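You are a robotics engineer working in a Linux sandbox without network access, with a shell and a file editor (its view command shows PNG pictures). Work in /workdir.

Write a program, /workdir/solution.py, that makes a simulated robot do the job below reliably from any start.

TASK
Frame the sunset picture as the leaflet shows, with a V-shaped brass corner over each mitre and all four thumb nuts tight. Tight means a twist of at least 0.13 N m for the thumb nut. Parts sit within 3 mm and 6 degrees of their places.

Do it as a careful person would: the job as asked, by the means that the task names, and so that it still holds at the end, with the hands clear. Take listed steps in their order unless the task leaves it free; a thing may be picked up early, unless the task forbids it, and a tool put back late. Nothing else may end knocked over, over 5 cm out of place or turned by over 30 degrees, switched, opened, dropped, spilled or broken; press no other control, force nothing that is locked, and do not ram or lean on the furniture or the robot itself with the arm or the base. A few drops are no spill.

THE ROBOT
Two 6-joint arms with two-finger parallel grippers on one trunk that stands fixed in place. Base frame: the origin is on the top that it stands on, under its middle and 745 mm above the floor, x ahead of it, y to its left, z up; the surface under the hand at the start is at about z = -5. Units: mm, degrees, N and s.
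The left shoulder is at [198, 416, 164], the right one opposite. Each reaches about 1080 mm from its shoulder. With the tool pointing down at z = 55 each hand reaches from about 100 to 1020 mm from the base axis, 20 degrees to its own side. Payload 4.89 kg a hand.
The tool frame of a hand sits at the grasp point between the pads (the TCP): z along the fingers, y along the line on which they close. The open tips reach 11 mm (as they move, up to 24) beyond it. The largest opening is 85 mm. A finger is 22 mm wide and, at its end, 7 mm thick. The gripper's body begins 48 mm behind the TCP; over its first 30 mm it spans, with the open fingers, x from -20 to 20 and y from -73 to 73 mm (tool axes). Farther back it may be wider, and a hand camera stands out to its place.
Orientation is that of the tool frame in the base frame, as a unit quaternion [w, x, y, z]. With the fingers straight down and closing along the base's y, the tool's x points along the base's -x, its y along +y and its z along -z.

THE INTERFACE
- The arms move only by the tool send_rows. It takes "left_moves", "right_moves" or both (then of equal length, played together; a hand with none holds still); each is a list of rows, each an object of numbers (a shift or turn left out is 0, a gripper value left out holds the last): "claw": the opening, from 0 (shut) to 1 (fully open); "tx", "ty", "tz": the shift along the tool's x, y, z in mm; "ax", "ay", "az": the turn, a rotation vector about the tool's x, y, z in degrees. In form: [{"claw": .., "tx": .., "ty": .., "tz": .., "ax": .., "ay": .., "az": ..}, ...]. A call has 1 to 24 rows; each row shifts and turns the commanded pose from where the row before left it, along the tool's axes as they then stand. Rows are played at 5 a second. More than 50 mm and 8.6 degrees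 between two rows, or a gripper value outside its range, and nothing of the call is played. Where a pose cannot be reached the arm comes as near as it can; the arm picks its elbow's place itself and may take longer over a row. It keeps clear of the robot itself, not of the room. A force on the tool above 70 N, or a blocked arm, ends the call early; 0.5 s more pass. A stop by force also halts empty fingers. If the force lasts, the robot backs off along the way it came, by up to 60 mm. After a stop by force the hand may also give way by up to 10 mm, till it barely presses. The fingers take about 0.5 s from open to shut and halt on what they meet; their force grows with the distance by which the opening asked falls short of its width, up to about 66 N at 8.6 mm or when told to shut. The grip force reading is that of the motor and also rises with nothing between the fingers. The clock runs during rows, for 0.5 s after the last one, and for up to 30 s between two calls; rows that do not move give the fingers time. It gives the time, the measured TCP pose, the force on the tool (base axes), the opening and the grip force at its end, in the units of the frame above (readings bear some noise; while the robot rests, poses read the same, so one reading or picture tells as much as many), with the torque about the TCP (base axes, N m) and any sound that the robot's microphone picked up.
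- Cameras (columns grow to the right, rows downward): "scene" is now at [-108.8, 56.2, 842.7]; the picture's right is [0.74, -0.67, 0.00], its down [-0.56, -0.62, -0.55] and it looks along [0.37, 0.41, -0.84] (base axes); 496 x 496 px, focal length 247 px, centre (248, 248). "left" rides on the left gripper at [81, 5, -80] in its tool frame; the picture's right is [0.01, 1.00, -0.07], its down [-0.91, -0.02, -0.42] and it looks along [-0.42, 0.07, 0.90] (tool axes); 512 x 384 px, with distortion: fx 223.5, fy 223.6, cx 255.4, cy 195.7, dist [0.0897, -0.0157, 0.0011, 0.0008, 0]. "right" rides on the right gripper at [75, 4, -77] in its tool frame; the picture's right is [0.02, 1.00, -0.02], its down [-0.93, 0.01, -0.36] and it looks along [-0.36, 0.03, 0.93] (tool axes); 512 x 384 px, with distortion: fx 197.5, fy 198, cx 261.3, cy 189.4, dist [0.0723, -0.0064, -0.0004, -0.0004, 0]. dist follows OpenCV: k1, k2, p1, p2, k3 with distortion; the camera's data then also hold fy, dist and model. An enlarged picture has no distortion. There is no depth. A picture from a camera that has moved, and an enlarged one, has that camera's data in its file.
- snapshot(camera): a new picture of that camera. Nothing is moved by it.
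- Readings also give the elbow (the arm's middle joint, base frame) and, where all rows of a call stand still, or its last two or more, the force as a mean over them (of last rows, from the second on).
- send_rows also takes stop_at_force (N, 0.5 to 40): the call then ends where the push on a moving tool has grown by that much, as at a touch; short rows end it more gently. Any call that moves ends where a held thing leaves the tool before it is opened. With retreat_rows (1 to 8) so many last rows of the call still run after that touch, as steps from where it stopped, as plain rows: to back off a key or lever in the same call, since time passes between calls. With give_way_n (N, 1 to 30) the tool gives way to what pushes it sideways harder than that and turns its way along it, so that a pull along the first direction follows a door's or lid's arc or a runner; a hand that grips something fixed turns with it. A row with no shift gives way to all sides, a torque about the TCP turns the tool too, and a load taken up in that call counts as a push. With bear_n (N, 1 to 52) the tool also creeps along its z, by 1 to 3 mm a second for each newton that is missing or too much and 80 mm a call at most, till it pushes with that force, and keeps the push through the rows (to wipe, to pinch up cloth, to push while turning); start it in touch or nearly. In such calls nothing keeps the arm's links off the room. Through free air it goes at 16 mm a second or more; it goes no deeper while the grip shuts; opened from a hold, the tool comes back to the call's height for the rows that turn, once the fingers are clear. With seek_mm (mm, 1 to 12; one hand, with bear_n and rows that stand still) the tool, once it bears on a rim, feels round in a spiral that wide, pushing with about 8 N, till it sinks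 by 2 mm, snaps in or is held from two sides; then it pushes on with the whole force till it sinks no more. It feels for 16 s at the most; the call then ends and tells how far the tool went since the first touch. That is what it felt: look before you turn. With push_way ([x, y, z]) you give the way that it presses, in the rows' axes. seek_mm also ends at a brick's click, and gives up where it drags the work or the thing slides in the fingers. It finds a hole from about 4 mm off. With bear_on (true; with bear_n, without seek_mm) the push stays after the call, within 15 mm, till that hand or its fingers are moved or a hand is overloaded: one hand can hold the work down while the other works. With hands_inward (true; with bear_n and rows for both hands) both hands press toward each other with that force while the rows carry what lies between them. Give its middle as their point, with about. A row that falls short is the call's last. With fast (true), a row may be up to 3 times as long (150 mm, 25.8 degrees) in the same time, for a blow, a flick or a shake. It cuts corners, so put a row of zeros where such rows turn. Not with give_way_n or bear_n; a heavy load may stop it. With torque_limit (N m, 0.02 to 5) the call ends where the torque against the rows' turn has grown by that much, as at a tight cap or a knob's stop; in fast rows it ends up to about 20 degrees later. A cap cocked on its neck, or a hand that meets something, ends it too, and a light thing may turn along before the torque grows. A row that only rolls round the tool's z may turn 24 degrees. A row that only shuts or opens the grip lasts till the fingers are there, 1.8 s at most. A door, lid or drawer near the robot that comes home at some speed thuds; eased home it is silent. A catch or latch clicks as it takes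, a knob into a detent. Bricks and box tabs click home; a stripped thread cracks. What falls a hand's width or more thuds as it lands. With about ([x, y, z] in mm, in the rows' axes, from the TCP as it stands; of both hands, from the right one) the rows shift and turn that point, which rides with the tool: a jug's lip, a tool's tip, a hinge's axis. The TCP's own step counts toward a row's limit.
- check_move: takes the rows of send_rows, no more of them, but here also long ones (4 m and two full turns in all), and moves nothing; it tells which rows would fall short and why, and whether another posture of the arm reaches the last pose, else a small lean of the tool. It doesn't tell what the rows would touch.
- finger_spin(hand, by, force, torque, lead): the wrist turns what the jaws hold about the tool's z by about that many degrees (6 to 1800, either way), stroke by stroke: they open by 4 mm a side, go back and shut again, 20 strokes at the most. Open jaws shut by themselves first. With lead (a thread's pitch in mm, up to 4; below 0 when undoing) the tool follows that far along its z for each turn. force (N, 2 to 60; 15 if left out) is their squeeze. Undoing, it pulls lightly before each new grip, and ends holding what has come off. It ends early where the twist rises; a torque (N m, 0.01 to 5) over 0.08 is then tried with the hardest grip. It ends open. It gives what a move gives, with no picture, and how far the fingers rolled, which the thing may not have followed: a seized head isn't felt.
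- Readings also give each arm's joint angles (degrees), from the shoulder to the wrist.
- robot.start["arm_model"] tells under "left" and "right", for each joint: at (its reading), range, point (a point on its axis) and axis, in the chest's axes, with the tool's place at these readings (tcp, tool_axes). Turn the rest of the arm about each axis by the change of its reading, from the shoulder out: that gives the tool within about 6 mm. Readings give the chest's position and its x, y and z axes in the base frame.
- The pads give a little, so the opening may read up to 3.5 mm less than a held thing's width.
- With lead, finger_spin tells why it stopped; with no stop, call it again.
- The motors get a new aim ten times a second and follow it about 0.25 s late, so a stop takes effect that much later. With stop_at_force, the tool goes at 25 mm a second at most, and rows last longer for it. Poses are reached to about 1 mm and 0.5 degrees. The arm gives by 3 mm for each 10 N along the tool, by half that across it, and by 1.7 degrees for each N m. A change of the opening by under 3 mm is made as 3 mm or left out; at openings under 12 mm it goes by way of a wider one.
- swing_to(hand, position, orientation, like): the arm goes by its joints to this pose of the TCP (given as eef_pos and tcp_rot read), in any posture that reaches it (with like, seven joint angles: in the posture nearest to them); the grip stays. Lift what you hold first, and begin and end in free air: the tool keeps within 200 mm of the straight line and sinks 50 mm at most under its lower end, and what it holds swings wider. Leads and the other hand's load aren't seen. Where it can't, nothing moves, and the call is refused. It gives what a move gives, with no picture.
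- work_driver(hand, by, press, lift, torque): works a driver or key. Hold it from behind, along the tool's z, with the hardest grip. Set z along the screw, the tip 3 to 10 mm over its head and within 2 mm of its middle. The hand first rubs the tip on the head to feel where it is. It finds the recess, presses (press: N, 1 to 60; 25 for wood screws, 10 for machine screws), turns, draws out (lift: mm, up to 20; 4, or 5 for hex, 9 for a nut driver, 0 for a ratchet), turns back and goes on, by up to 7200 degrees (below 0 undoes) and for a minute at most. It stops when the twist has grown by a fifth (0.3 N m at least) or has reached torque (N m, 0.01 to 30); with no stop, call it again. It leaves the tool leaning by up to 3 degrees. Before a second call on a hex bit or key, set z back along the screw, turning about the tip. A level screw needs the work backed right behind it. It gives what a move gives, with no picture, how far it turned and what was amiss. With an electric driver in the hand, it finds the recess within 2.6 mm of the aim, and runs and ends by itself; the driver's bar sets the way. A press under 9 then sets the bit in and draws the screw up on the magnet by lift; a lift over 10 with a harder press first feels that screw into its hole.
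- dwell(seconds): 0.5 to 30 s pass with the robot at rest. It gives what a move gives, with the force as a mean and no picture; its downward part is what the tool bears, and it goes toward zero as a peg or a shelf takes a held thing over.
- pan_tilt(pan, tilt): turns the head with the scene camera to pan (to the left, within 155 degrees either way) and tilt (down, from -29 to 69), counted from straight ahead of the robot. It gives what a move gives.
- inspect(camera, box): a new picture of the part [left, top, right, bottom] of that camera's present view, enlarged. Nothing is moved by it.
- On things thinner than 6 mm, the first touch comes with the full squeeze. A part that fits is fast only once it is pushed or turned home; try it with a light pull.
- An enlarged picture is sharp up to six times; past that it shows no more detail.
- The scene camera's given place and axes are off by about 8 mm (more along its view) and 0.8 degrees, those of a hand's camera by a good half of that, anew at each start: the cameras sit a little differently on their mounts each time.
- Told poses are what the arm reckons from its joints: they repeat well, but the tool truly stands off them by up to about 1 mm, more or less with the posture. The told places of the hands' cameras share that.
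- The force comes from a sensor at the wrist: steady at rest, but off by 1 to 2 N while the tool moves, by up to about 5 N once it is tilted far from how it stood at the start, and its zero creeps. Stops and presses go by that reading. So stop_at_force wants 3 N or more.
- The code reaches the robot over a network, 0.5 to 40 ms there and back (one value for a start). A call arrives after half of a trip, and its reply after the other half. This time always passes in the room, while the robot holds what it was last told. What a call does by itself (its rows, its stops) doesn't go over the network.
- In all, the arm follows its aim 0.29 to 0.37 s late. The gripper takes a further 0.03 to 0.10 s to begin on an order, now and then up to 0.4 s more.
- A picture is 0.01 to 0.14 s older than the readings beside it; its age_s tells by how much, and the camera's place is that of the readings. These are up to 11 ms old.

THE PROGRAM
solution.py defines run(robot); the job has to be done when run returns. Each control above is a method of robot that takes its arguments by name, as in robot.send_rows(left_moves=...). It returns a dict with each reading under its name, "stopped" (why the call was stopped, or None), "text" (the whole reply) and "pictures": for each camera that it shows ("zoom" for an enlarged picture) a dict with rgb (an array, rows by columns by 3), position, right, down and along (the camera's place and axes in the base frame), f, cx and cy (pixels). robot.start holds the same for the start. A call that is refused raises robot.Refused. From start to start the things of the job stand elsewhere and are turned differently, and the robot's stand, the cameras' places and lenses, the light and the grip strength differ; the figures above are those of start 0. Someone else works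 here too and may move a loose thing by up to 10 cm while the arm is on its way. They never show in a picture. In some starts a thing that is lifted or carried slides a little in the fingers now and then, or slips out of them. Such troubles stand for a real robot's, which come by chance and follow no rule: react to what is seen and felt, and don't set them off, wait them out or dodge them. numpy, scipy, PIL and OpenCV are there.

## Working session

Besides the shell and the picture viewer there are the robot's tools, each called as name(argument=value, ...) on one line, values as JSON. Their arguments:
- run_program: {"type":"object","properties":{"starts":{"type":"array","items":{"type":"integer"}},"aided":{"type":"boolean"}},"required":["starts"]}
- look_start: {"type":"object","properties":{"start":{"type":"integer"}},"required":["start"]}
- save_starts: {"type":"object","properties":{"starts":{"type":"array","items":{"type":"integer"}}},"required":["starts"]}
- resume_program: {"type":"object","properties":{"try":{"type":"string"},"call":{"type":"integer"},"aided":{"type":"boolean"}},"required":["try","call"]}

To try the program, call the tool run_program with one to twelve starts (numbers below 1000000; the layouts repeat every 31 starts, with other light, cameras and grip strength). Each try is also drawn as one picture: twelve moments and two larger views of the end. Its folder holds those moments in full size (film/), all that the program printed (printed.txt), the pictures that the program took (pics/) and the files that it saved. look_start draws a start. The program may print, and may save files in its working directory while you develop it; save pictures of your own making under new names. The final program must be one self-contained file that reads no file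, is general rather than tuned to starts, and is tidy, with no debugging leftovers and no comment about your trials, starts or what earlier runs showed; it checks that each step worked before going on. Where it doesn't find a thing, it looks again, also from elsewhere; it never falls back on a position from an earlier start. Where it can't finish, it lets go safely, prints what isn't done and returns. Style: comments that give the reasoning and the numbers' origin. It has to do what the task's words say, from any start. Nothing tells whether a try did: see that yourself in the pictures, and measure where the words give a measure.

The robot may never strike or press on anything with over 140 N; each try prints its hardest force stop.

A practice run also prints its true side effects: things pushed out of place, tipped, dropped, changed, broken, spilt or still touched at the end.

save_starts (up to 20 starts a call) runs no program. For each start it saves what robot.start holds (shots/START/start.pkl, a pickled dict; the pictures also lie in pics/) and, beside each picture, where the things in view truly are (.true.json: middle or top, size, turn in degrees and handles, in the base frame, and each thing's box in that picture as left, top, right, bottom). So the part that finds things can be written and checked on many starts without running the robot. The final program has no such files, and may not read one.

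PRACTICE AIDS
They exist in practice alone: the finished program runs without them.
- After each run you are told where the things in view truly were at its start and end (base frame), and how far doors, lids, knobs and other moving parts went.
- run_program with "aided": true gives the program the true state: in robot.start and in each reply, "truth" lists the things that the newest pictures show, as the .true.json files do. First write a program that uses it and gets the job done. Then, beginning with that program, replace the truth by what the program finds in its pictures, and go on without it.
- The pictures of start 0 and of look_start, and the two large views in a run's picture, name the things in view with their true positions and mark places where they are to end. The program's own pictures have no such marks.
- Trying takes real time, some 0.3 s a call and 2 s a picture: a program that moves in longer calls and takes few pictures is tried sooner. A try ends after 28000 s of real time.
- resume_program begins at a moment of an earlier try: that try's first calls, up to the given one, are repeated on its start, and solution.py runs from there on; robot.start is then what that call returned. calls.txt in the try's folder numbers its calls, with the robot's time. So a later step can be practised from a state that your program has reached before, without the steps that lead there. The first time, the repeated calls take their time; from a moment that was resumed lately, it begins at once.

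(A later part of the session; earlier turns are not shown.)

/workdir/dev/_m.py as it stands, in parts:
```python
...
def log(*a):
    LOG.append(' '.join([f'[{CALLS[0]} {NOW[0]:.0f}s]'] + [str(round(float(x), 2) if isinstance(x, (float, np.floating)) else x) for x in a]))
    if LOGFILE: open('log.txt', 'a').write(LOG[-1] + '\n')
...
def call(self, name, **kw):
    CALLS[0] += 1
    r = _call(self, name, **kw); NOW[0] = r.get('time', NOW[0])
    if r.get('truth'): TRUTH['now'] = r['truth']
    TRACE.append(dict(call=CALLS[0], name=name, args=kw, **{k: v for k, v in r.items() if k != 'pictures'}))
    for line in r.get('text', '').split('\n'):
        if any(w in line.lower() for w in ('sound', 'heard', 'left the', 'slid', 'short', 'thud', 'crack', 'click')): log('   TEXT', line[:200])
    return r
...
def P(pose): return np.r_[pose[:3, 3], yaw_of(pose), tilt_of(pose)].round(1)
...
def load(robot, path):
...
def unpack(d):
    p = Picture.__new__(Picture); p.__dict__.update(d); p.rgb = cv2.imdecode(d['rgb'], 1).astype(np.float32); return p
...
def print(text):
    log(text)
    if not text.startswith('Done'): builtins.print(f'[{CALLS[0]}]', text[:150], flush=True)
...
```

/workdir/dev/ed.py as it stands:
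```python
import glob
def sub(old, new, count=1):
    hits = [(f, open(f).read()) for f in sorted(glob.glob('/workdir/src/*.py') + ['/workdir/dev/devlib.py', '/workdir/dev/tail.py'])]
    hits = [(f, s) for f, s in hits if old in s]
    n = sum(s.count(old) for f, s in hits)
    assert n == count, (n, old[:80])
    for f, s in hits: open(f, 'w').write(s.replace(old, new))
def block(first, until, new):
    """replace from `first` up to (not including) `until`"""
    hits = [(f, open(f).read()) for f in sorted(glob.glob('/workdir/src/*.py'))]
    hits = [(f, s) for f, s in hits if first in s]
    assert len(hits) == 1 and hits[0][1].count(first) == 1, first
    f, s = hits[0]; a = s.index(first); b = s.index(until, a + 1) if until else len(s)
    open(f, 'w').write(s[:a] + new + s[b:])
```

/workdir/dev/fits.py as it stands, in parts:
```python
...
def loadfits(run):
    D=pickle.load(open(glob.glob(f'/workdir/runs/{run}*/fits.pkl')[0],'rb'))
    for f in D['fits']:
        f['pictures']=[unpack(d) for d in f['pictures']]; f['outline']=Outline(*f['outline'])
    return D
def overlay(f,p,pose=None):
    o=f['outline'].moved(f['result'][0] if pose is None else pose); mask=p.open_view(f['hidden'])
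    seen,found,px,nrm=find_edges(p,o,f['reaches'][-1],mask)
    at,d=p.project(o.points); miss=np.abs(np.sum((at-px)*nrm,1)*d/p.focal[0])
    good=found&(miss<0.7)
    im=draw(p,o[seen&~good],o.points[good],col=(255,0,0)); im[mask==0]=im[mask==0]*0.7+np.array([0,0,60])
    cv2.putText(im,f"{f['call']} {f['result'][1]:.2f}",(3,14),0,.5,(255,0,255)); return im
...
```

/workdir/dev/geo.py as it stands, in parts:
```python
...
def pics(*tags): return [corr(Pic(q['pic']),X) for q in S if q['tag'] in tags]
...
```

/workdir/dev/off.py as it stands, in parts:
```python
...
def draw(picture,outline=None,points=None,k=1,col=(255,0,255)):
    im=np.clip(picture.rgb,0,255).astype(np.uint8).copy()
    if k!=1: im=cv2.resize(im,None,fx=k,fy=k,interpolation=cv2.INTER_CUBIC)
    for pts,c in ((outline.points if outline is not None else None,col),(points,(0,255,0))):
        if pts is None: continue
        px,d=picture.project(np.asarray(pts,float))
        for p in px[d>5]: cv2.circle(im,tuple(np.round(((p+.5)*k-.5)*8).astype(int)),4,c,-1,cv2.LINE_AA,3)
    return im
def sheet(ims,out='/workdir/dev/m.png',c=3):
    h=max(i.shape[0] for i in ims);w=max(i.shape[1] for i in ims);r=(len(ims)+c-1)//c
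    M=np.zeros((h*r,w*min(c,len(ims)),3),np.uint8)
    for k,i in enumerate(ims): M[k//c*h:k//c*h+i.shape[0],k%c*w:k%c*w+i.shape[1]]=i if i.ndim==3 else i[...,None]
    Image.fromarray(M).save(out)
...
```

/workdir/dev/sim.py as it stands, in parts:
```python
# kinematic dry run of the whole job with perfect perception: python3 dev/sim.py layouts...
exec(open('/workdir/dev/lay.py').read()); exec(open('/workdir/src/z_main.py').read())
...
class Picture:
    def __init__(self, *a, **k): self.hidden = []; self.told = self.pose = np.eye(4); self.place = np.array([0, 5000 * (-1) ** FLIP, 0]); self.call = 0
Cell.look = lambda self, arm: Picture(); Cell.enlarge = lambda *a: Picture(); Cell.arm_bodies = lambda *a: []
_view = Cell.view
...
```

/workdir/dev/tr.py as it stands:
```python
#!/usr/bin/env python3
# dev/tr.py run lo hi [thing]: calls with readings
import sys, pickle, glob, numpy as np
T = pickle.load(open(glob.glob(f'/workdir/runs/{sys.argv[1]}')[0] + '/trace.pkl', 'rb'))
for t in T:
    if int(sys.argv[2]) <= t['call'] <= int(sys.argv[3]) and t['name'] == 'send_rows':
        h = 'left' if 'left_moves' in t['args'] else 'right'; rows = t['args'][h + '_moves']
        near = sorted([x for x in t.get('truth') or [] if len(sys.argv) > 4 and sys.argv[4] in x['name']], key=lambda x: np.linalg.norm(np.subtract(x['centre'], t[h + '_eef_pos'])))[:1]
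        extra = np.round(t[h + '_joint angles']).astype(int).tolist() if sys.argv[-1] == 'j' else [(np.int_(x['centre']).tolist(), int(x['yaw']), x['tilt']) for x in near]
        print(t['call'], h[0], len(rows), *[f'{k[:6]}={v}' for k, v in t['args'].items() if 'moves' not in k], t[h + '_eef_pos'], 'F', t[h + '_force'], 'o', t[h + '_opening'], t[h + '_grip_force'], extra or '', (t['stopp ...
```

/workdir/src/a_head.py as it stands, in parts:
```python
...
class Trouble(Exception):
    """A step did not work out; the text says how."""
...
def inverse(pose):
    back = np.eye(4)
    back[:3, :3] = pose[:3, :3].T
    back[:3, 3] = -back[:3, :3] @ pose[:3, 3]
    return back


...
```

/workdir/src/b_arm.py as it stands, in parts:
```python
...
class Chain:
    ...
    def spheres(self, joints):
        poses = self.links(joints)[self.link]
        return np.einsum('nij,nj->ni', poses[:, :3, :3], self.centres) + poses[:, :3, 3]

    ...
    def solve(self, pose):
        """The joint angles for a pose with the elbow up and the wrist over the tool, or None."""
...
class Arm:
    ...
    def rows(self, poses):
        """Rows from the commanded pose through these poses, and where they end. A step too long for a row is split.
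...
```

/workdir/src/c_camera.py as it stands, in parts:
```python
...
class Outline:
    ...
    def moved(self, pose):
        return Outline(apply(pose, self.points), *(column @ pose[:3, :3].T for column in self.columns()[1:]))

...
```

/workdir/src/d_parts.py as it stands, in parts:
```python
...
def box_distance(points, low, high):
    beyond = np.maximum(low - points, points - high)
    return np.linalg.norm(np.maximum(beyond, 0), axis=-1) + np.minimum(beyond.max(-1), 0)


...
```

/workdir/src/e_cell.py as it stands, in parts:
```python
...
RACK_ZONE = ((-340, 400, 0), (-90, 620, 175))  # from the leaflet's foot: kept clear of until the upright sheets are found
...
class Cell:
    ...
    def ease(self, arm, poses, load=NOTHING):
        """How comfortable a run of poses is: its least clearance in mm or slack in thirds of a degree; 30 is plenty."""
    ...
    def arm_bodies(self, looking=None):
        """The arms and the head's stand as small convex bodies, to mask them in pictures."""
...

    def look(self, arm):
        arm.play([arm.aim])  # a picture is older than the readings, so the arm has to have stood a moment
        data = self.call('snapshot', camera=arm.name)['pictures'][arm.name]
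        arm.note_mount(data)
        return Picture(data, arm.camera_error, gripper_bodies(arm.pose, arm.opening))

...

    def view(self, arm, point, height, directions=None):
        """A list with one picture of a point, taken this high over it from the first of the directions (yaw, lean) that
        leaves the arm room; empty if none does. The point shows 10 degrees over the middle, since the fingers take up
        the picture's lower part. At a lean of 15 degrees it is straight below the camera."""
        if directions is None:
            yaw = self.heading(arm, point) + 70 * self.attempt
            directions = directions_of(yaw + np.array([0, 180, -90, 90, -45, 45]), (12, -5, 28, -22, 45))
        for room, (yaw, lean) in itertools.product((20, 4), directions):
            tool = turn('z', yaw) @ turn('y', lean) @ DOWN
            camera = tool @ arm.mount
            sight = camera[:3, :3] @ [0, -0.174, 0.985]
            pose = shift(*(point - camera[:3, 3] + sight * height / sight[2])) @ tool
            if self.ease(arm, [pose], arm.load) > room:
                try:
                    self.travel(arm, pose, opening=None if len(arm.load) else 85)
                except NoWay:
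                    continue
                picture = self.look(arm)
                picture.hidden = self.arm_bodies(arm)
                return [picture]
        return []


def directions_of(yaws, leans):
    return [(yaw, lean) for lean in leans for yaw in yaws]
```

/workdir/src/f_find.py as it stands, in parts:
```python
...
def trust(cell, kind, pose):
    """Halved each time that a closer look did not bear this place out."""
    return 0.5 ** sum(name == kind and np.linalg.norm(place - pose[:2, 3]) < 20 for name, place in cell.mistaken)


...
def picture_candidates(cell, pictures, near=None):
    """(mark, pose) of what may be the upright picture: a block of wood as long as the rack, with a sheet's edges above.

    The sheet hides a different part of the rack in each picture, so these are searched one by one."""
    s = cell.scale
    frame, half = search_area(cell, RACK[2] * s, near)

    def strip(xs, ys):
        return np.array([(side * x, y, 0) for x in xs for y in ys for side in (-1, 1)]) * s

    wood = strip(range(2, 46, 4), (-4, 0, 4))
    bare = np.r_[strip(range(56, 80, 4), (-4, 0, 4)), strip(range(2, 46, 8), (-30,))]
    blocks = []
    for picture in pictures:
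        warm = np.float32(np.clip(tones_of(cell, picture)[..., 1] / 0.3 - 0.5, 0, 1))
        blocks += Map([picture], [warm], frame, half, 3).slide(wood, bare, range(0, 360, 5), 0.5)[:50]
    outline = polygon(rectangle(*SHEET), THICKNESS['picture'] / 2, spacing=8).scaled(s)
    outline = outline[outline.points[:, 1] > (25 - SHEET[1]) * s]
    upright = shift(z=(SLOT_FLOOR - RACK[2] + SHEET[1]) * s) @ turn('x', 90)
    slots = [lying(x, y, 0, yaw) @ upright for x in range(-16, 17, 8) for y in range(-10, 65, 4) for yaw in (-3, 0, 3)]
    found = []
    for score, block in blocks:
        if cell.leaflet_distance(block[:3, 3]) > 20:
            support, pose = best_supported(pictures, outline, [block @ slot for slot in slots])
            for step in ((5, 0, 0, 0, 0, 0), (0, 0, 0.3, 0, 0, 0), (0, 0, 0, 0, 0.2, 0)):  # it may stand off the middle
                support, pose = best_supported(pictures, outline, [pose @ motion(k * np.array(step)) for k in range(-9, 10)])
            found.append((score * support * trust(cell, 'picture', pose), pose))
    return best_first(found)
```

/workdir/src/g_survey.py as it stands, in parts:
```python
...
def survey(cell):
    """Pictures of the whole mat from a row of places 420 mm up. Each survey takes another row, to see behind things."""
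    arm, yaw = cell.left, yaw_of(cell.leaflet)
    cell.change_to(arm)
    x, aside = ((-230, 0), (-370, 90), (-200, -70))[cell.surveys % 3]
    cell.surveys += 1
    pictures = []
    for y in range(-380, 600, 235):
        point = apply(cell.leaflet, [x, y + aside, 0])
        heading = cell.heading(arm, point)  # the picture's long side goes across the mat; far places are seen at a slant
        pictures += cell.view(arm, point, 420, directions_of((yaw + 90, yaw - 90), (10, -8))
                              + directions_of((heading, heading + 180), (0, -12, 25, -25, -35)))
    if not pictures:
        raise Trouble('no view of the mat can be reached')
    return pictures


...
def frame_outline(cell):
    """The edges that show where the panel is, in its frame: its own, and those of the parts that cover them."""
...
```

View /workdir/dev/m.png

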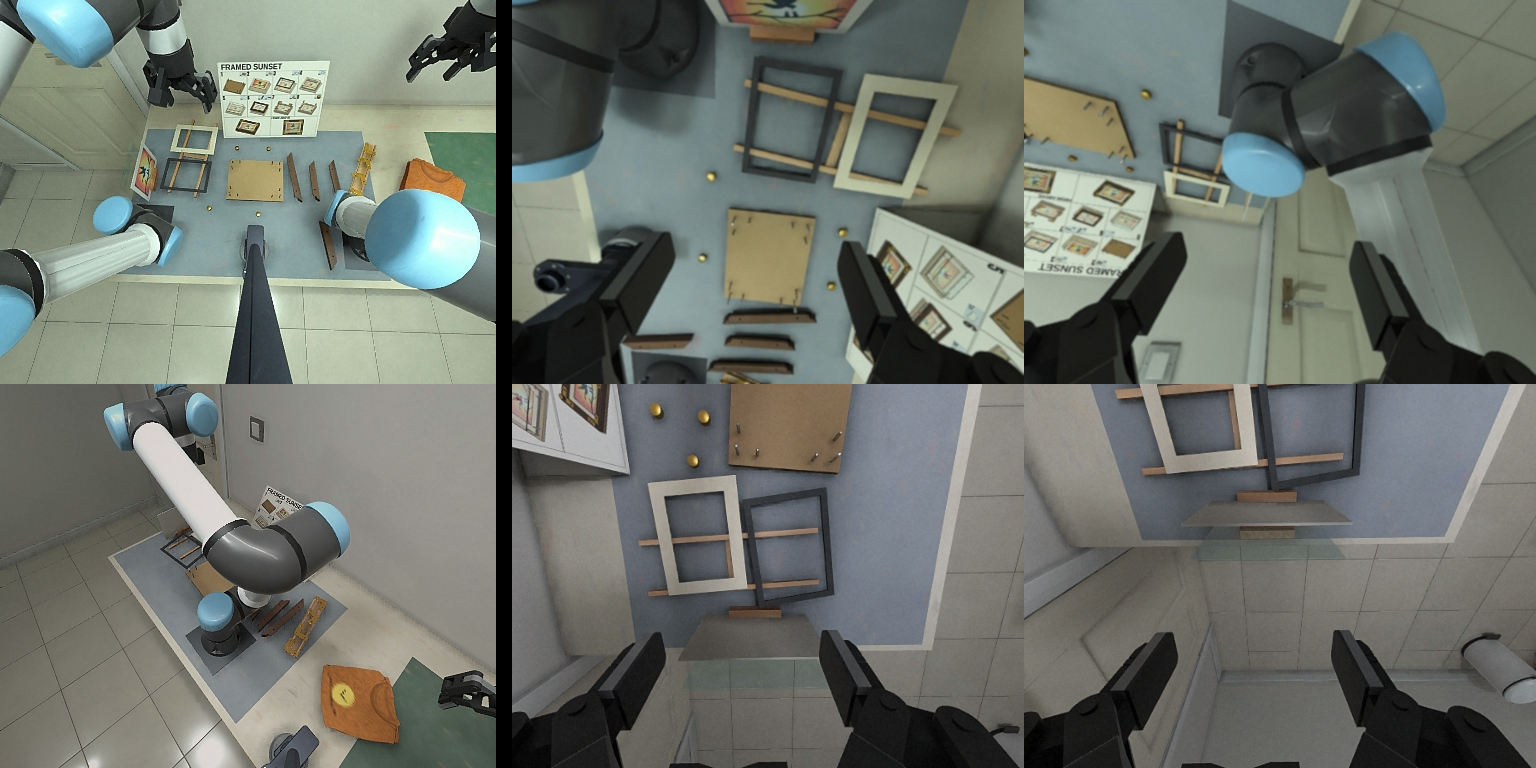

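```bash
cd /workdir && python3 - <<'E'
exec(open('dev/ed.py').read())
sub('''            if self.ease(arm, [pose], arm.load) > room:
''','''            if self.ease(arm, [pose], arm.load) > room and self.in_sight(arm, pose, point):
''')
sub('''    def view(self, arm, point, height, directions=None):
''','''    def in_sight(self, arm, tool, point):
        """False if an arm would stand between the hand's camera and the point."""
        ray = np.linspace((tool @ arm.mount)[:3, 3], point, 20)[:, None]
        other = self.other(arm)
        return all((np.linalg.norm(ray - chain.spheres(joints), axis=2) > chain.radii)[:, chain.link < 4].all()
                   for chain, joints in ((arm.chain, arm.chain.solve(tool)), (other.chain, other.joints)))

    def view(self, arm, point, height, directions=None):
''')
sub('''    def look(self, arm):
''','''    def overview(self, point):
        """The head camera's picture toward a point."""
        self.call('pan_tilt', pan=round(np.degrees(np.arctan2(point[1], point[0] + 150))), tilt=55)
        self.call('dwell', seconds=0.5)
        return Picture(self.call('snapshot', camera='scene')['pictures']['scene'], hidden=self.arm_bodies())

    def look(self, arm):
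''')
sub('''        pictures += cell.view(arm, point, 420, directions_of((yaw + 90, yaw - 90), (10, -8))
                              + directions_of((heading, heading + 180), (0, -12, 25, -25, -35)))
    if not pictures:
        raise Trouble('no view of the mat can be reached')
    return pictures
''','''        pictures += cell.view(arm, point, 420, directions_of((yaw + 90, yaw - 90), (10, -8))
                              + directions_of((heading, heading + 180, yaw + 90, yaw - 90), (0, -12, 25, -25, -35)))
    return pictures + [cell.overview(point)]
''')
sub('''            found.append((score * support * trust(cell, 'picture', pose), pose))
''','''            local = inverse(cell.leaflet) @ pose  # the panel's edge, or a bar of the mount's rest, can look much the same
            likely = box_distance(local[:3, 3], *RACK_ZONE) < 0 and abs(local[0, 0]) > 0.9
            found.append((score * support * trust(cell, 'picture', pose) * (1 if likely else 0.5), pose))
''')
s=open('dev/sim.py').read()
s=s.replace("Cell.look = lambda","Cell.overview = Cell.look = lambda")
open('dev/sim.py','w').write(s)
E
grep -v "TEXT\|panel" runs/034_start124/log.txt | sed -n '/STEP 6/,/STEP 8/p' | cut -c1-130; python3 dev/tr.py 034_start124 203 207 "long frame" | cut -c1-200
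```

```text
[198 331s] STEP 6 a long rail
[198 331s] plan long rail left lean 0 [9.99 8.46]
[201 335s]    seen long rail [310.  312.3  -4.6   3.3   0. ] 0.51
[201 335s]    seen long rail [ 307.9  371.3   -4.6 -175.3    0. ] 0.18
[201 335s]    seen long rail [ 315.5  440.9   -4.6 -163.3    0. ] 0.13
[201 335s]    seen long rail [243.7 480.8  -4.6   8.7   0. ] 0.06
[201 335s] measure long rail [-0.62  0.69  0.    0.   -0.   -0.67] 0.94
[201 335s] plan long rail left lean 0 [9.99 8.46]
[204 338s] measure long rail [ 0.11  0.08  0.    0.   -0.    0.07] 1.0
[206 341s] Trouble with a long rail: the fingers met something beside the long rail.
[209 344s] plan long rail left lean 0 [9.99 8.46]
[212 347s]    seen long rail [255.2 286.6  -4.6   5.4   0. ] 0.26
[212 347s]    seen long rail [ 307.1  371.4   -4.6 -175.3    0. ] 0.18
[212 347s]    seen long rail [ 315.1  439.6   -4.6 -162.6    0. ] 0.15
[215 349s]    seen long rail [ 315.3  444.4   -4.6 -165.4    0. ] 0.45
[215 349s]    seen long rail [ 255.7  366.7   -4.6 -173.4    0. ] 0.16
[215 349s]    seen long rail [243.8 481.9  -4.6   6.1   0. ] 0.15
[215 349s]    seen long rail [249.8 286.6  -4.6   4.    0. ] 0.13
[218 352s]    seen long rail [ 314.4  442.7   -4.6 -165.4    0. ] 0.45
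[218 352s]    seen long rail [ 256.4  366.2   -4.6 -172.7    0. ] 0.18
[218 352s]    seen long rail [248.5 286.7  -4.6   4.    0. ] 0.16
[218 352s]    seen long rail [242.5 481.4  -4.6   6.1   0. ] 0.14
[218 352s] measure long rail [ 0.37 -1.19 -0.    0.    0.   -1.28] 0.7
[218 352s] plan long rail left lean 15 [7.48 4.6 ]
[221 355s] measure long rail [ 0.21  0.02  0.    0.   -0.    0.11] 0.7
[224 359s] grip long rail 27.3 27.28
[232 368s] in hand [-0.04  0.55 -0.01 -0.    0.01  0.03] 0.52
[236 375s] short 0.76 [-0.4 -0.3  0.9]
[241 381s] seat long rail [-0.4   0.64 -0.05] 0.84
[241 381s] Done: a long rail.
[241 381s] STEP 7 a long rail
[241 381s] plan long rail left lean 0 [4.6]
[244 386s]    seen long rail [ 314.4  443.8   -4.6 -164.     0. ] 0.27
[244 386s]    seen long rail [242.7 483.6  -4.6   5.4   0. ] 0.16
[244 386s] measure long rail [-0.71  0.11  0.    0.    0.   -1.65] 0.97
[244 386s] plan long rail left lean 0 [4.69]
[248 394s] measure long rail [ 0.64  0.59 -0.   -0.    0.    0.07] 0.99
[251 397s] grip long rail 27.3 27.28
[259 407s] in hand [-0.42  0.58  0.23 -0.    0.06 -0.19] 0.89
[263 414s] short 2.23 [-0.2 -0.5  1. ]
[264 418s] wiggle 0.4 2.03 [ 0.  -4.2  9.8]
[265 421s] wiggle 1.2 1.93 [-1.  -2.1 10.4]
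[266 425s] wiggle 2.2 1.73 [-3.  -3.   8.9]
[271 431s] seat long rail [0.06 0.52 0.06] 0.94
[271 431s] Done: a long rail.
[271 431s] STEP 8 a short rail
203 l 1 [308.9, 316.7, 85.8] F [-0.1, -0.5, 0.6] o 57.2 0.0 [([309, 315, 7], -177, 0)] 
205 l 2 [309.3, 316.3, 51.3] F [-0.2, -0.2, 0.4] o 37.2 0.0 [([251, 289, 7], -178, 0)] 
206 l 4 stop_a=4.0 [309.9, 316.4, 40.7] F [0.1, -0.5, 1.1] o 37.2 0.4 [([249, 288, 7], -178, 0)] row 4: the force on the tool changed by as mu
207 l 2 [309.9, 316.4, 40.7] F [0.2, -0.6, 1.1] o 37.2 0.2 [([249, 288, 7], -178, 0)] 
```

```bash
cd /workdir && grep "seen.*rail" runs/034_start124/log.txt | head -12 | cut -c1-100; echo; python3 dev/tr.py 034_start154 61 67 "picture" | cut -c1-170;  grep -v "TEXT\|panel" runs/034_start154/log.txt | sed -n '/STEP 8/,/^.279/p' | cut -c1-130; python3 dev/tr.py 034_start154 265 270 "short frame" | cut -c1-170
```

```text
[55 68s]    seen long rail [310.3 311.9  -4.6   3.7   0. ] 0.38
[55 68s]    seen long rail [ 315.6  443.8   -4.6 -165.     0. ] 0.31
[55 68s]    seen long rail [243.4 483.3  -4.6   6.3   0. ] 0.16
[55 68s]    seen long rail [ 257.2  367.2   -4.6 -172.3    0. ] 0.11
[55 68s]    seen short rail [269.2 485.9  -4.6   6.3   0. ] 0.35
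[55 68s]    seen short rail [ 281.1  370.4   -4.6 -173.     0. ] 0.35
[55 68s]    seen short rail [ 245.6 1053.5   -4.6    2.3    0. ] 0.06
[78 117s]    seen long rail [310.3 312.9  -4.6   3.    0. ] 0.48
[78 117s]    seen long rail [ 314.9  445.1   -4.6 -165.     0. ] 0.44
[78 117s]    seen long rail [ 257.4  367.2   -4.6 -173.     0. ] 0.23
[78 117s]    seen long rail [245.3 482.7  -4.6   7.    0. ] 0.18
[78 117s]    seen short rail [ 283.2  370.7   -4.6 -173.7    0. ] 0.47

61 l 9 stop_a=5 [317.8, 486.8, 158.1] F [-0.4, 0.0, 0.5] o 29.6 0.0 [([277, 482, 78], 6, 90)] 
62 l 1 [317.8, 486.9, 158.1] F [-0.4, 0.3, 0.2] o 2.8 73.2 [([277, 482, 78], 7, 90)] 
63 l 5 [318.3, 486.6, 197.9] F [-0.2, -0.2, -0.3] o 0.0 62.6 [([282, 482, 78], 6, 91)] row 5: the held thing left the tool; the comm
64 l 2 [318.4, 486.7, 197.9] F [0.1, 0.0, -0.3] o 0.0 62.8 [([282, 483, 78], 6, 90)] 
65 l 1 [318.4, 486.7, 197.9] F [0.0, 0.0, -0.6] o 10.0 0.1 [([282, 483, 78], 6, 90)] 
66 l 5 [318.4, 486.4, 258.2] F [-0.5, 0.0, -0.1] o 10.0 0.1 [([282, 483, 78], 6, 90)] 
67 l 18 [184.1, -186.3, 314.6] F [0.0, 0.7, -0.3] o 84.8 0.1 [([282, 483, 78], 6, 90)] 
[258 443s] STEP 8 a short rail
[258 443s] plan short rail left lean 0 [12.6 12.6]
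[262 448s]    seen short rail [ 423.2 -323.7   -1.8 -178.6    0. ] 0.51
[262 448s]    seen short rail [ 353.3 -153.7   -1.8 -176.     0. ] 0.27
[262 448s] measure short rail [-0.05 -0.12 -0.    0.    0.    0.18] 0.94
[262 448s] plan short rail left lean 0 [12.6 12.6]
[266 456s] measure short rail [ 0.18  0.47  0.    0.   -0.   -0.02] 0.99
[269 459s] grip short rail 0.0 25.64
[269 459s] Trouble with a short rail: the fingers missed the short rail.
[272 463s] plan short rail left lean 0 [12.6 12.6]
[276 473s]    seen short rail [ 359.5 -338.7   -1.8  176.     0. ] 0.2
[279 475s]    seen short rail [ 353.  -153.1   -1.8 -175.3    0. ] 0.19
265 l 1 [423.7, -326.8, 87.6] F [-0.4, -0.1, 0.9] o 56.0 0.1 [([423, -327, 9], 1, 0)] 
267 l 2 [423.7, -326.9, 53.4] F [-0.5, 0.0, 0.7] o 36.0 0.1 [([349, -319, 9], 1, 0)] 
268 l 4 stop_a=4.0 [423.8, -326.9, 37.1] F [-0.4, 0.0, 1.0] o 36.0 0.2 [([349, -313, 5], -1, 49)] 
269 l 1 [422.7, -327.0, 37.2] F [-0.5, -0.4, 0.8] o 0.0 58.5 [([348, -346, 5], -6, 49)] 
270 l 2 [422.7, -326.9, 37.3] F [-0.6, -0.4, 0.7] o 0.0 58.2 [([348, -346, 5], -6, 49)] 
```

```bash
cd /workdir; grep -v "TEXT\|seen" runs/034_start132/log.txt | grep "panel\|stud \|STEP 1[56]\|plan nut\|slide" | tail -12 | cut -c1-110; python3 dev/tr.py 034_start132 597 605 j | cut -c1-190; grep "calibration" runs/034_start137/log.txt | cut -c1-150; grep -c twists runs/034_start147/log.txt; grep "stroke\|twists" runs/034_start147/log.txt | head -7 | cut -c1-150; grep "stud " runs/034*/log.txt | awk '{print $NF}' | sort | tr '\n' ' '
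```

```text
[472 776s] STEP 15 a thumb nut
[472 776s] plan nut left lean 0 [12.6  10.6  12.54 12.6 ]
[476 780s] plan nut left lean 0 [12.6  10.6  12.54 12.6 ]
[492 797s] panel [ 0.18 -1.68 -0.11] 0.93
[493 797s] stud [-0.15  0.4 ] 0.75
[558 910s] STEP 16 a thumb nut
[558 910s] plan nut right lean 0 [10.6  12.56 12.6 ]
[565 929s] plan nut right lean 0 [12.6  12.56 12.6 ]
[581 946s] panel [-2.14  3.16  0.68] 0.31
[584 952s] panel [ 12.55 -19.13 -11.21] 0.91
[592 961s] panel [ 0.67 -0.01  0.07] 0.97
[593 961s] stud [ 0.47 -0.19] 0.42
597 r 1 [160.7, 291.4, 66.1] F [-0.5, -0.2, 0.4] o 43.2 0.0 [71, 38, 0, 81, 119, 90, -8] 
598 r 5 [160.5, 291.6, 101.3] F [-0.6, -0.9, -0.5] o 43.2 0.1 [71, 36, 0, 79, 115, 90, -8] 
599 r 2 [160.5, 291.6, 101.4] F [-0.6, -1.0, -0.7] o 43.2 0.5 [71, 36, 0, 79, 115, 90, -8] 
600 r 1 [160.5, 291.6, 101.4] F [-0.7, -0.8, -0.9] o 53.2 0.0 [71, 36, 0, 79, 115, 90, -8] 
601 r 5 [160.8, 291.6, 162.0] F [-0.6, -0.3, -0.4] o 53.2 0.6 [71, 33, 0, 74, 107, 90, -8] 
602 r 2 [160.8, 291.6, 161.6] F [-0.5, -0.2, -0.3] o 53.2 0.0 [71, 33, 0, 74, 107, 90, -8] 
603 r 1 [160.8, 291.6, 161.6] F [-0.6, -0.3, -0.4] o 63.2 0.0 [71, 33, 0, 74, 107, 90, -8] 
604 r 5 [160.5, 291.4, 203.2] F [-0.7, -0.6, -0.3] o 63.2 0.1 [71, 32, 0, 70, 102, 90, -8] 
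605 r 2 [160.5, 291.4, 203.0] F [-0.6, -0.2, -0.3] o 63.2 0.1 [71, 32, 0, 70, 102, 90, -8] 
[54 80s] calibration left 9 [ 4.47  1.3   2.75  0.1   0.14 -0.32  1.02  6.02 -2.91 -0.32  0.99 -0.01] 0.96
[194 354s] calibration right 8 [ -2.86   8.09 -28.85  -0.27   0.79  -1.59   4.38   2.01   0.07   1.43   0.99  -0.03] 0.41
[223 406s] calibration right 8 [  5.65  -0.11 -11.06  -0.49   0.45  -0.53   3.29   0.01  -0.34   0.43   0.99  -0.02] 0.5
[252 459s] calibration right 8 [ 4.09 -1.23 -6.92 -0.39  0.44 -0.72 -1.21 -0.03 -0.59  0.55  0.99 -0.01] 0.47
28
[434 664s] stroke 331 False 17.9 [ 0.3 -0.1  0.7] -0.01
[438 674s] stroke 661 False 17.9 [-0.4 -1.  -0.2] 0.02
[442 684s] stroke 992 False 17.9 [-0.1 -1.1  0.3] 0.01
[446 695s] stroke 1323 False 17.9 [-0.9 -0.1  0.2] -0.01
[450 706s] stroke 1653 False 17.6 [-0.6 -0.9  0.2] -0.03
[454 715s] stroke 1984 False 17.6 [0.2 0.1 0.6] 0.01
[458 725s] stroke 2314 False 17.9 [-0.3 -1.1 -0.2] -0.02
0.34 0.42 0.46 0.47 0.47 0.49 0.56 0.56 0.61 0.62 0.64 0.66 0.67 0.69 0.7 0.7 0.71 0.72 0.74 0.75 0.75 0.76 0.76 0.76 0.76 0.77 0.77 0.77 0.78 0.78 0.79 0.79 0.81 0.82 0.82 0.82 0.83 0.83 0.84 0.84 0.84 0.84 0.85 0.86 0.87 0.89 
```

```bash
cd /workdir && grep "stroke\|twists" runs/034_start147/log.txt | sed -n '8,15p' | cut -c1-200; cat > dev/t28.py <<'E'
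exec(open('/workdir/dev/off.py').read())
for n in (132, 153, 145, 135, 149):
    T = pickle.load(open(f'runs/034_start{n}/trace.pkl', 'rb')); L = open(f'runs/034_start{n}/log.txt').read().split('\n'); out = []
    tr = {t['call']: u for t in T for u in t.get('truth') or [] if 'panel' in u['name']}; last = None
    for l in L:
        if ' stroke ' in l: last = int(l[1:].split()[0])
        if 'twists' in l:
            c = int(l[1:].split()[0]); f = lambda c: (*np.int32(tr[c]['centre'][:2]).tolist(), tr[c]['yaw']) if c in tr else None
            out.append((f(last - 1), f(last), f(c), c - last - 3))
    print(n, out)
cell = load(None, 'runs/034_start137/state_6.pkl'); pics = [unpack(d) for d in pickle.load(open('runs/034_start137/pics.pkl', 'rb')) if 165 < d['call'] <= 194]
print(P(cell.panel.pose), cell.scale)
sheet([draw(p, frame_outline(cell).moved(cell.panel.pose)) for p in pics[:6]])
E
python3 dev/t28.py | cut -c1-420; grep twists runs/034_start1{32,53}/log.txt | cut -c28-230
```

```text
[462 735s] stroke 2586 True 17.6 [-0.3  0.   0. ] 0.04
[525 804s] twists [0.   0.02 0.01 0.02 0.03 0.04 0.04 0.04 0.03 0.03 0.04 0.03 0.08 0.06 0.08 0.09 0.13 0.16 0.15 0.16 0.17 0.2  0.21 0.22 0.18 0.2  0.18 0.18 0.09 0.16 0.18 0.14 0.14 0.14 0.14 0.12 0
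[529 810s] stroke 2719 True 17.6 [-1.7  0.4  0.7] -0.02
[592 876s] twists [0.06 0.07 0.1  0.13 0.18 0.22 0.25 0.21 0.26 0.23 0.22 0.21 0.18 0.17 0.15 0.13 0.13 0.1  0.07 0.07 0.05 0.03 0.01 0.08 0.11 0.17 0.21 0.21 0.21 0.2  0.23 0.16 0.17 0.22 0.17 0.16 0
[596 882s] stroke 2858 True 17.6 [-0.7 -0.2  0.4] -0.02
[640 928s] twists [ 0.09  0.07  0.09  0.05  0.08  0.08  0.13  0.19  0.19  0.22  0.21  0.21  0.24  0.22  0.21  0.18  0.17  0.16  0.15  0.11  0.08  0.08  0.04  0.03 -0.01  0.06  0.05  0.13  0.2   0.2   
[673 973s] stroke 331 False 17.9 [-0.3  0.2  0.9] -0.01
[677 985s] stroke 661 False 17.6 [-1.  -0.2  0.4] -0.01
132 [((261, 175, 1.0), (261, 175, 1.0), (248, 196, -10.0), 26)]
153 [((244, 21, 174.0), (244, 21, 174.0), (256, -3, 162.0), 21), ((256, -3, 162.0), (256, -3, 162.0), (298, 16, 140.0), 22), ((297, 15, 140.0), (297, 15, 140.0), (296, 17, 138.0), 14), ((296, 18, 138.0), (296, 18, 138.0), (295, 18, 138.0), 12)]
145 [((345, 303, -105.0), (345, 303, -105.0), (345, 303, -105.0), 21), ((345, 302, -105.0), (345, 302, -105.0), (345, 302, -105.0), 25), ((345, 302, -105.0), (345, 302, -105.0), (345, 302, -105.0), 17), ((345, 302, -105.0), (345, 302, -105.0), (345, 302, -105.0), 16), ((345, 302, -105.0), (345, 302, -105.0), (345, 302, -105.0), 9)]
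135 [((329, 627, -37.0), (329, 627, -37.0), (329, 627, -37.0), 26), ((329, 626, -37.0), (329, 626, -37.0), (329, 626, -37.0), 20), ((329, 626, -37.0), (329, 626, -37.0), (328, 627, -37.0), 15), ((328, 627, -37.0), (328, 627, -37.0), (328, 627, -37.0), 17)]
149 [((230, -15, -93.0), (230, -15, -93.0), (230, -15, -93.0), 16), ((230, -15, -93.0), (230, -15, -93.0), (230, -15, -93.0), 11), ((230, -15, -93.0), (230, -15, -93.0), (230, -15, -93.0), 9), ((229, -15, -93.0), (229, -15, -93.0), (229, -16, -93.0), 8), ((229, -15, -93.0), (229, -15, -93.0), (229, -15, -93.0), 15)]
[291.4 379.3   5.1  87.    0. ] 0.9855142996276749
556 907s] twists [-0.09 -0.11  0.15  0.15  0.11 -0.07  0.18  0.25 -0.02  0.13 -0.16  0.26  0.2   0.04  0.26  0.14  0.12  0.11  0.28 -0.05  0.32  0.2   0.44  0.03  0.17  0.42]
517 801s] twists [ 0.08 -0.09  0.06  0.03 -0.09  0.17 -0.04  0.04  0.2   0.03  0.27  0.2   0.26  0.17  0.06  0.12  0.29  0.19  0.35  0.18  0.31]
612 954s] twists [ 0.16  0.21  0.01 -0.06  0.1   0.1   0.09  0.14  0.35  0.22  0.3   0.31  0.    0.24  0.15 -0.02  0.21  0.12  0.32  0.04  0.31  0.23]
727 1137s] twists [0.1  0.12 0.04 0.08 0.05 0.23 0.1  0.18 0.29 0.14 0.09 0.32 0.32 0.38]
800 1260s] twists [ 0.12  0.16 -0.03  0.04  0.22  0.07  0.14  0.27  0.3   0.25  0.32  0.27]
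```

View /workdir/dev/m.png

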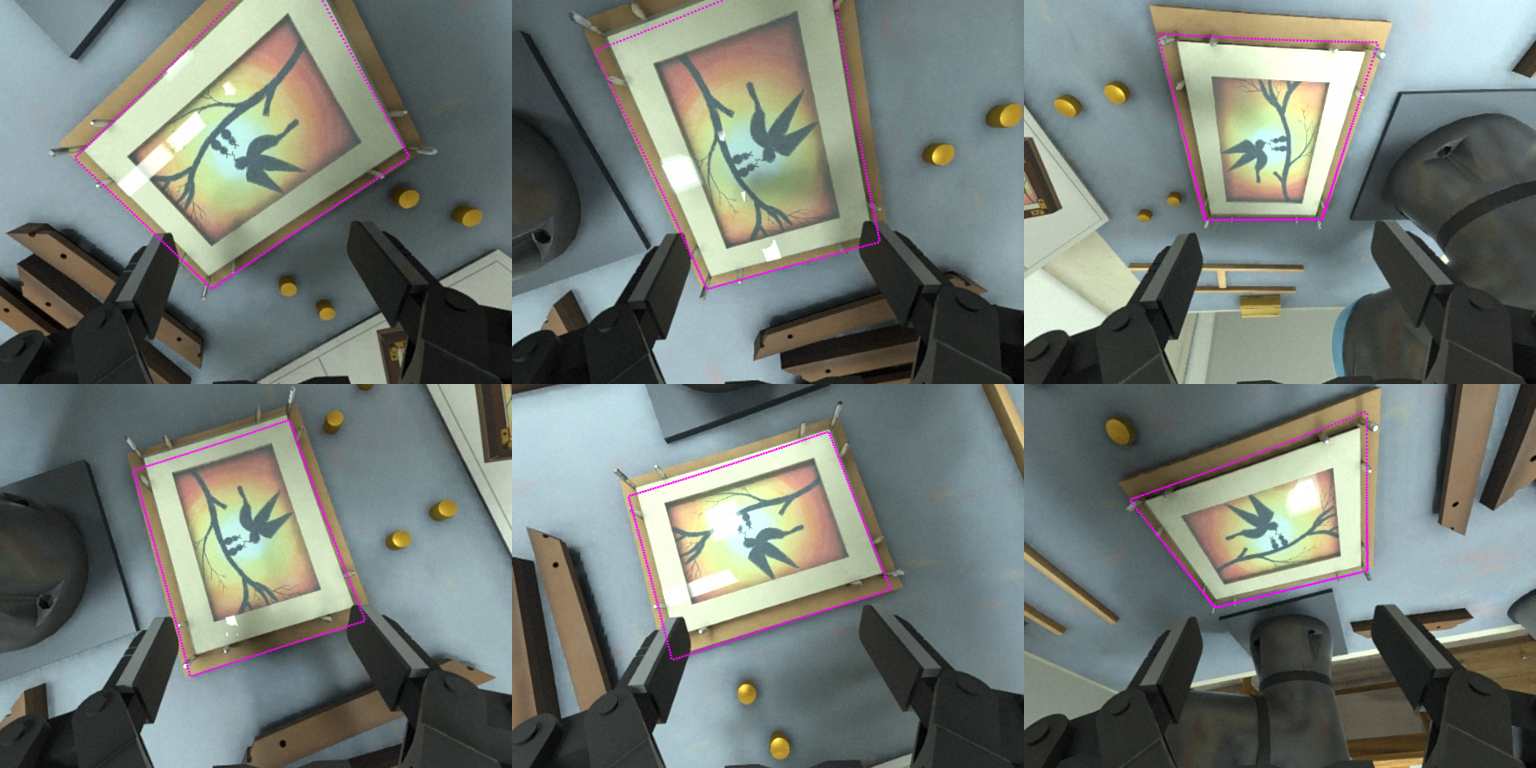

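```bash
cd /workdir && cat > dev/t28.py <<'E'
exec(open('/workdir/dev/off.py').read())
for run in sorted(glob.glob('runs/03[14]_*') + glob.glob('runs/028_*')):
    if not os.path.exists(run + '/trace.pkl'): continue
    T = pickle.load(open(run + '/trace.pkl', 'rb')); rows = {}
    for t in T:
        for h in ('left', 'right'):
            m = t['args'].get(h + '_moves')
            if m and len(m) == 2 and abs(m[0].get('az', 0) - 2) < .15 and t[h + '_grip_force'] > 30: rows.setdefault(h, []).append((t[h + '_grip_force'], t[h + '_opening'], *t[h + '_wrist_torque'], *t[h + '_force']))
    for h, r in rows.items():
        r = np.array(r); print(run[5:], h[0], len(r), 'grip', r[:, 0].mean().round(), 'open', r[:, 1].mean().round(1), 'sd', np.diff(r[:, 2:], axis=0).std(0) / 1.41, 'p90', np.percentile(r[:, 4], 90).round(2))
T = pickle.load(open('runs/034_start153/trace.pkl', 'rb')); print([t['text'] for t in T if t['call'] == 516][0][:900])
E
python3 dev/t28.py
```

```text
031_start107 r 48 grip 60.0 open 19.3 sd [0.14 0.08 0.08 0.6  0.95 0.78] p90 0.3
031_start94 l 66 grip 96.0 open 17.7 sd [0.14 0.41 0.14 1.33 1.27 0.72] p90 0.33
031_start97 l 70 grip 72.0 open 17.9 sd [0.08 0.11 0.06 0.75 0.62 0.57] p90 0.3
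034_start132 l 26 grip 91.0 open 18.6 sd [0.28 0.18 0.16 0.83 0.73 0.77] p90 0.32
034_start135 l 78 grip 81.0 open 18.5 sd [0.11 0.09 0.07 0.44 0.54 0.45] p90 0.32
034_start145 l 71 grip 55.0 open 19.1 sd [0.18 0.11 0.1  0.8  0.73 0.56] p90 0.31
034_start145 r 17 grip 55.0 open 19.1 sd [0.2  0.13 0.03 0.59 0.71 0.63] p90 0.24
034_start147 l 1385 grip 38.0 open 17.9 sd [0.06 0.06 0.03 0.56 0.73 0.37] p90 0.2
034_start149 r 59 grip 94.0 open 18.7 sd [0.17 0.1  0.09 0.6  1.25 0.82] p90 0.3
034_start153 r 69 grip 98.0 open 18.3 sd [0.27 0.14 0.1  0.99 1.24 1.38] p90 0.32
time: 799.7
left_eef_pos: [-105.5, 705.7, 429.8]
left_tcp_rot: [-0.002, 0.865, -0.501, 0.001]
left_force: [0.7, -0.9, 1.0]
left_wrist_torque: [0.13, 0.1, 0.01]
left_opening: 84.7
left_grip_force: 0.1
left_joint angles: [-144.1, -23.8, 0.0, 96.1, 72.2, 89.9, -24.3]
left_elbow: [203.1, 325.0, 552.9]
right_eef_pos: [135.3, -44.1, 62.5]
right_tcp_rot: [0.0, 0.999, 0.037, 0.001]
right_force: [-2.6, -0.7, 1.3]
right_wrist_torque: [-0.32, -0.06, 0.17]
right_opening: 18.5
right_grip_force: 97.4
right_joint angles: [58.3, -1.4, 0.0, 138.0, 136.6, 90.1, -126.0]
right_elbow: [47.9, -425.0, 589.0]
right joints allow a turn about the tool's z of: [300.0, -50.0]
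chest position: [-0.1, -0.0, 164.2]
chest axes: [[1.0, 0.0, 0.0], [0.0, 1.0, 0.0], [0.0, 0.0, 1.0]]
head pan, tilt: [2.6, 63.4]
```

```bash
cd /workdir; grep -v "TEXT\|stroke" runs/034_start145/log.txt | sed -n '/STEP 10/,/STEP 11/p;/STEP 18/,/^.73/p' | cut -c1-120 | head -32; python3 dev/tr.py 034_start145 705 707 j | cut -c1-150; grep "measure nut" runs/034_start153/log.txt | cut -c1-100; cat dev/fits.py | head -20 | cut -c1-200
```

```text
[311 510s] STEP 10 bringing the studs within reach
[314 513s] panel [15.62 -0.46  0.04] 0.47
[314 513s] panel [-13.99  -0.44   0.09] 0.45
[314 513s] panel [-9.78 -0.51  0.08] 0.46
[314 513s] panel [-0.4  -0.47  0.08] 0.78
[314 513s] slide -34.0 left long rail [ 10.   0.   0.  -0.  -0. -24.]
[318 527s] slid [ 0.8 -1.3  2.4] [ 0.12 -0.01  1.19]
[323 534s] panel [12.38  0.45  2.62] 0.44
[323 534s] panel [-20.78  -1.07   2.62] 0.43
[323 534s] panel [12.43  0.42  2.61] 0.45
[323 534s] panel [-16.63  -0.92   2.66] 0.43
[323 534s] Trouble with bringing the studs within reach: the back panel is not where it was.
[324 536s] Done: bringing the studs within reach.
[324 536s] STEP 11 a brass corner
[699 1089s] STEP 18 a thumb nut
[699 1089s] plan nut right lean 30 [-1.54]
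[703 1097s]    seen nut [132.7 334.1  -2.5   2.8   0. ] 0.69
[704 1097s] measure nut [-1.06  0.98 -0.    0.    0.   -0.  ] 0.69
[704 1097s] plan nut right lean 30 [-1.45]
[706 1106s] Trouble with a thumb nut: the right arm: a pose is out of reach.
[709 1109s] plan nut right lean 30 [-1.45]
[712 1115s]    seen nut [131.7 334.   -2.5   1.4   0. ] 0.69
[712 1115s]    seen nut [311.7 445.3  -2.5   2.8   0. ] 0.32
[713 1115s] measure nut [ 0.11  1.28 -0.    0.    0.   -0.  ] 0.66
[713 1115s] plan nut right lean 30 [-1.45]
[717 1122s] measure nut [-0.2  -4.51 -0.    0.    0.    0.  ] 0.19
[717 1122s] Trouble with a thumb nut: the nut has moved.
[720 1126s] plan nut right lean 30 [-1.54]
[723 1132s]    seen nut [ 71.6 257.7  -2.5  -2.8   0. ] 0.52
[723 1132s]    seen nut [351.7 434.5  -2.5   2.1   0. ] 0.25
[723 1132s]    seen nut [333.8 440.9  -2.5   2.8   0. ] 0.08
[726 1134s]    seen nut [ 69.5 257.7  -2.5  -2.8   0. ] 0.66
705 r 24 [123.8, 176.8, 118.9] F [-0.8, 0.1, 1.2] o 50.4 0.2 [59, 17, 0, 113, 135, 61, -70] 
706 r 7 [135.7, 330.7, 87.8] F [-1.0, -0.1, 1.3] o 50.4 0.2 [65, 37, 0, 88, 134, 62, -71] 
707 r 2 [135.8, 330.7, 87.9] F [-1.1, -0.2, 1.3] o 50.4 0.0 [65, 37, 0, 88, 134, 62, -71] 
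[441 676s] measure nut [ 0.87  1.01 -0.    0.   -0.    0.  ] 1.0
[445 679s] measure nut [ 0.12  0.68 -0.    0.    0.    0.  ] 0.92
[523 808s] measure nut [ 0.56  0.4  -0.    0.    0.    0.  ] 1.0
[527 814s] measure nut [-1.34 -0.4  -0.    0.    0.    0.  ] 0.88
[621 963s] measure nut [ 0.87  1.22 -0.    0.   -0.    0.  ] 0.98
[625 966s] measure nut [ 0.84 -1.13 -0.   -0.   -0.    0.  ] 0.46
[632 975s] measure nut [ 0.27  1.09 -0.    0.    0.   -0.  ] 1.0
[636 980s] measure nut [-0.33 -2.12 -0.   -0.    0.    0.  ] 0.41
[643 991s] measure nut [-1.89  0.31 -0.   -0.    0.   -0.  ] 0.92
[648 998s] measure nut [ 1.65 -0.44  0.    0.   -0.    0.  ] 0.5
[733 1144s] measure nut [ 1.19  1.34 -0.    0.   -0.   -0.  ] 1.0
[737 1148s] measure nut [ 1.07 -0.95 -0.    0.   -0.   -0.  ] 0.85
# python3 dev/fits.py run [indices|all] [cols]
import sys
exec(open('/workdir/dev/off.py').read())
def loadfits(run):
    D=pickle.load(open(glob.glob(f'/workdir/runs/{run}*/fits.pkl')[0],'rb'))
    for f in D['fits']:
        f['pictures']=[unpack(d) for d in f['pictures']]; f['outline']=Outline(*f['outline'])
    return D
def overlay(f,p,pose=None):
    o=f['outline'].moved(f['result'][0] if pose is None else pose); mask=p.open_view(f['hidden'])
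    seen,found,px,nrm=find_edges(p,o,f['reaches'][-1],mask)
    at,d=p.project(o.points); miss=np.abs(np.sum((at-px)*nrm,1)*d/p.focal[0])
    good=found&(miss<0.7)
    im=draw(p,o[seen&~good],o.points[good],col=(255,0,0)); im[mask==0]=im[mask==0]*0.7+np.array([0,0,60])
    cv2.putText(im,f"{f['call']} {f['result'][1]:.2f}",(3,14),0,.5,(255,0,255)); return im
if __name__=='__main__':
    D=loadfits(sys.argv[1]); calls=[int(c) for c in sys.argv[2].split(',')] if len(sys.argv)>2 and sys.argv[2]!='all' else None
    sheet([overlay(f,p) for f in D['fits'] if calls is None or f['call'] in calls for p in f['pictures']],c=int(sys.argv[3]) if len(sys.argv)>3 else 3)
```

```bash
cd /workdir && cat > dev/t28.py <<'E'
__name__ = 'x'; exec(open('/workdir/dev/fits.py').read()); ims = []
D = loadfits('034_start153'); files = sorted(glob.glob('runs/034_start153/pics/*')); print(len(files), files[-3:])
for f in D['fits']:
    if f['call'] in (621, 625, 636): ims.append(overlay(f, f['pictures'][0]))
PP = pickle.load(open('runs/034_start153/pics.pkl', 'rb'))
ims += [draw(unpack(d)) for d in PP if d['call'] in (624,)]
ims += [draw(unpack(d)) for d in pickle.load(open('runs/034_start145/pics.pkl', 'rb')) if d['call'] in (323,)]
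ims += [draw(unpack(d)) for d in pickle.load(open('runs/034_start148/pics.pkl', 'rb')) if 72 < d['call'] < 90][2:3]
sheet(ims)
E
python3 dev/t28.py;  python3 dev/tr.py 034_start148 60 68 "picture" | cut -c1-150
```

```text
326 ['runs/034_start153/pics/804_zoom.png', 'runs/034_start153/pics/861_right.json', 'runs/034_start153/pics/861_right.png']
60 l 9 stop_a=5 [334.8, 589.3, 174.1] F [0.1, -0.3, 0.4] o 29.7 0.2 [([285, 586, 87], 4, 90)] 
61 l 1 [334.7, 589.3, 174.2] F [-0.4, 0.0, 0.9] o 3.1 74.7 [([285, 586, 87], 4, 90)] 
62 l 5 [334.7, 589.0, 214.1] F [-0.1, -0.3, -0.8] o 3.1 74.9 [([285, 585, 127], 4, 90)] 
63 l 16 [237.6, 143.7, 227.2] F [0.2, -0.3, -0.1] o 3.1 75.0 [([233, 193, 140], -85, 90)] 
64 l 1 [237.5, 143.7, 226.9] F [0.4, -0.4, -0.3] o 3.1 75.0 [([233, 193, 139], -85, 90)] 
67 l 6 [350.3, 118.3, 197.1] F [-1.0, -0.7, 0.1] o 0.0 65.0 [([330, 166, 32], -85, 12)] row 6: the held thing left the tool; the comm
68 l 2 [350.2, 118.2, 197.0] F [-1.2, -0.9, 0.3] o 0.0 63.5 [([330, 166, 32], -85, 12)] 
```

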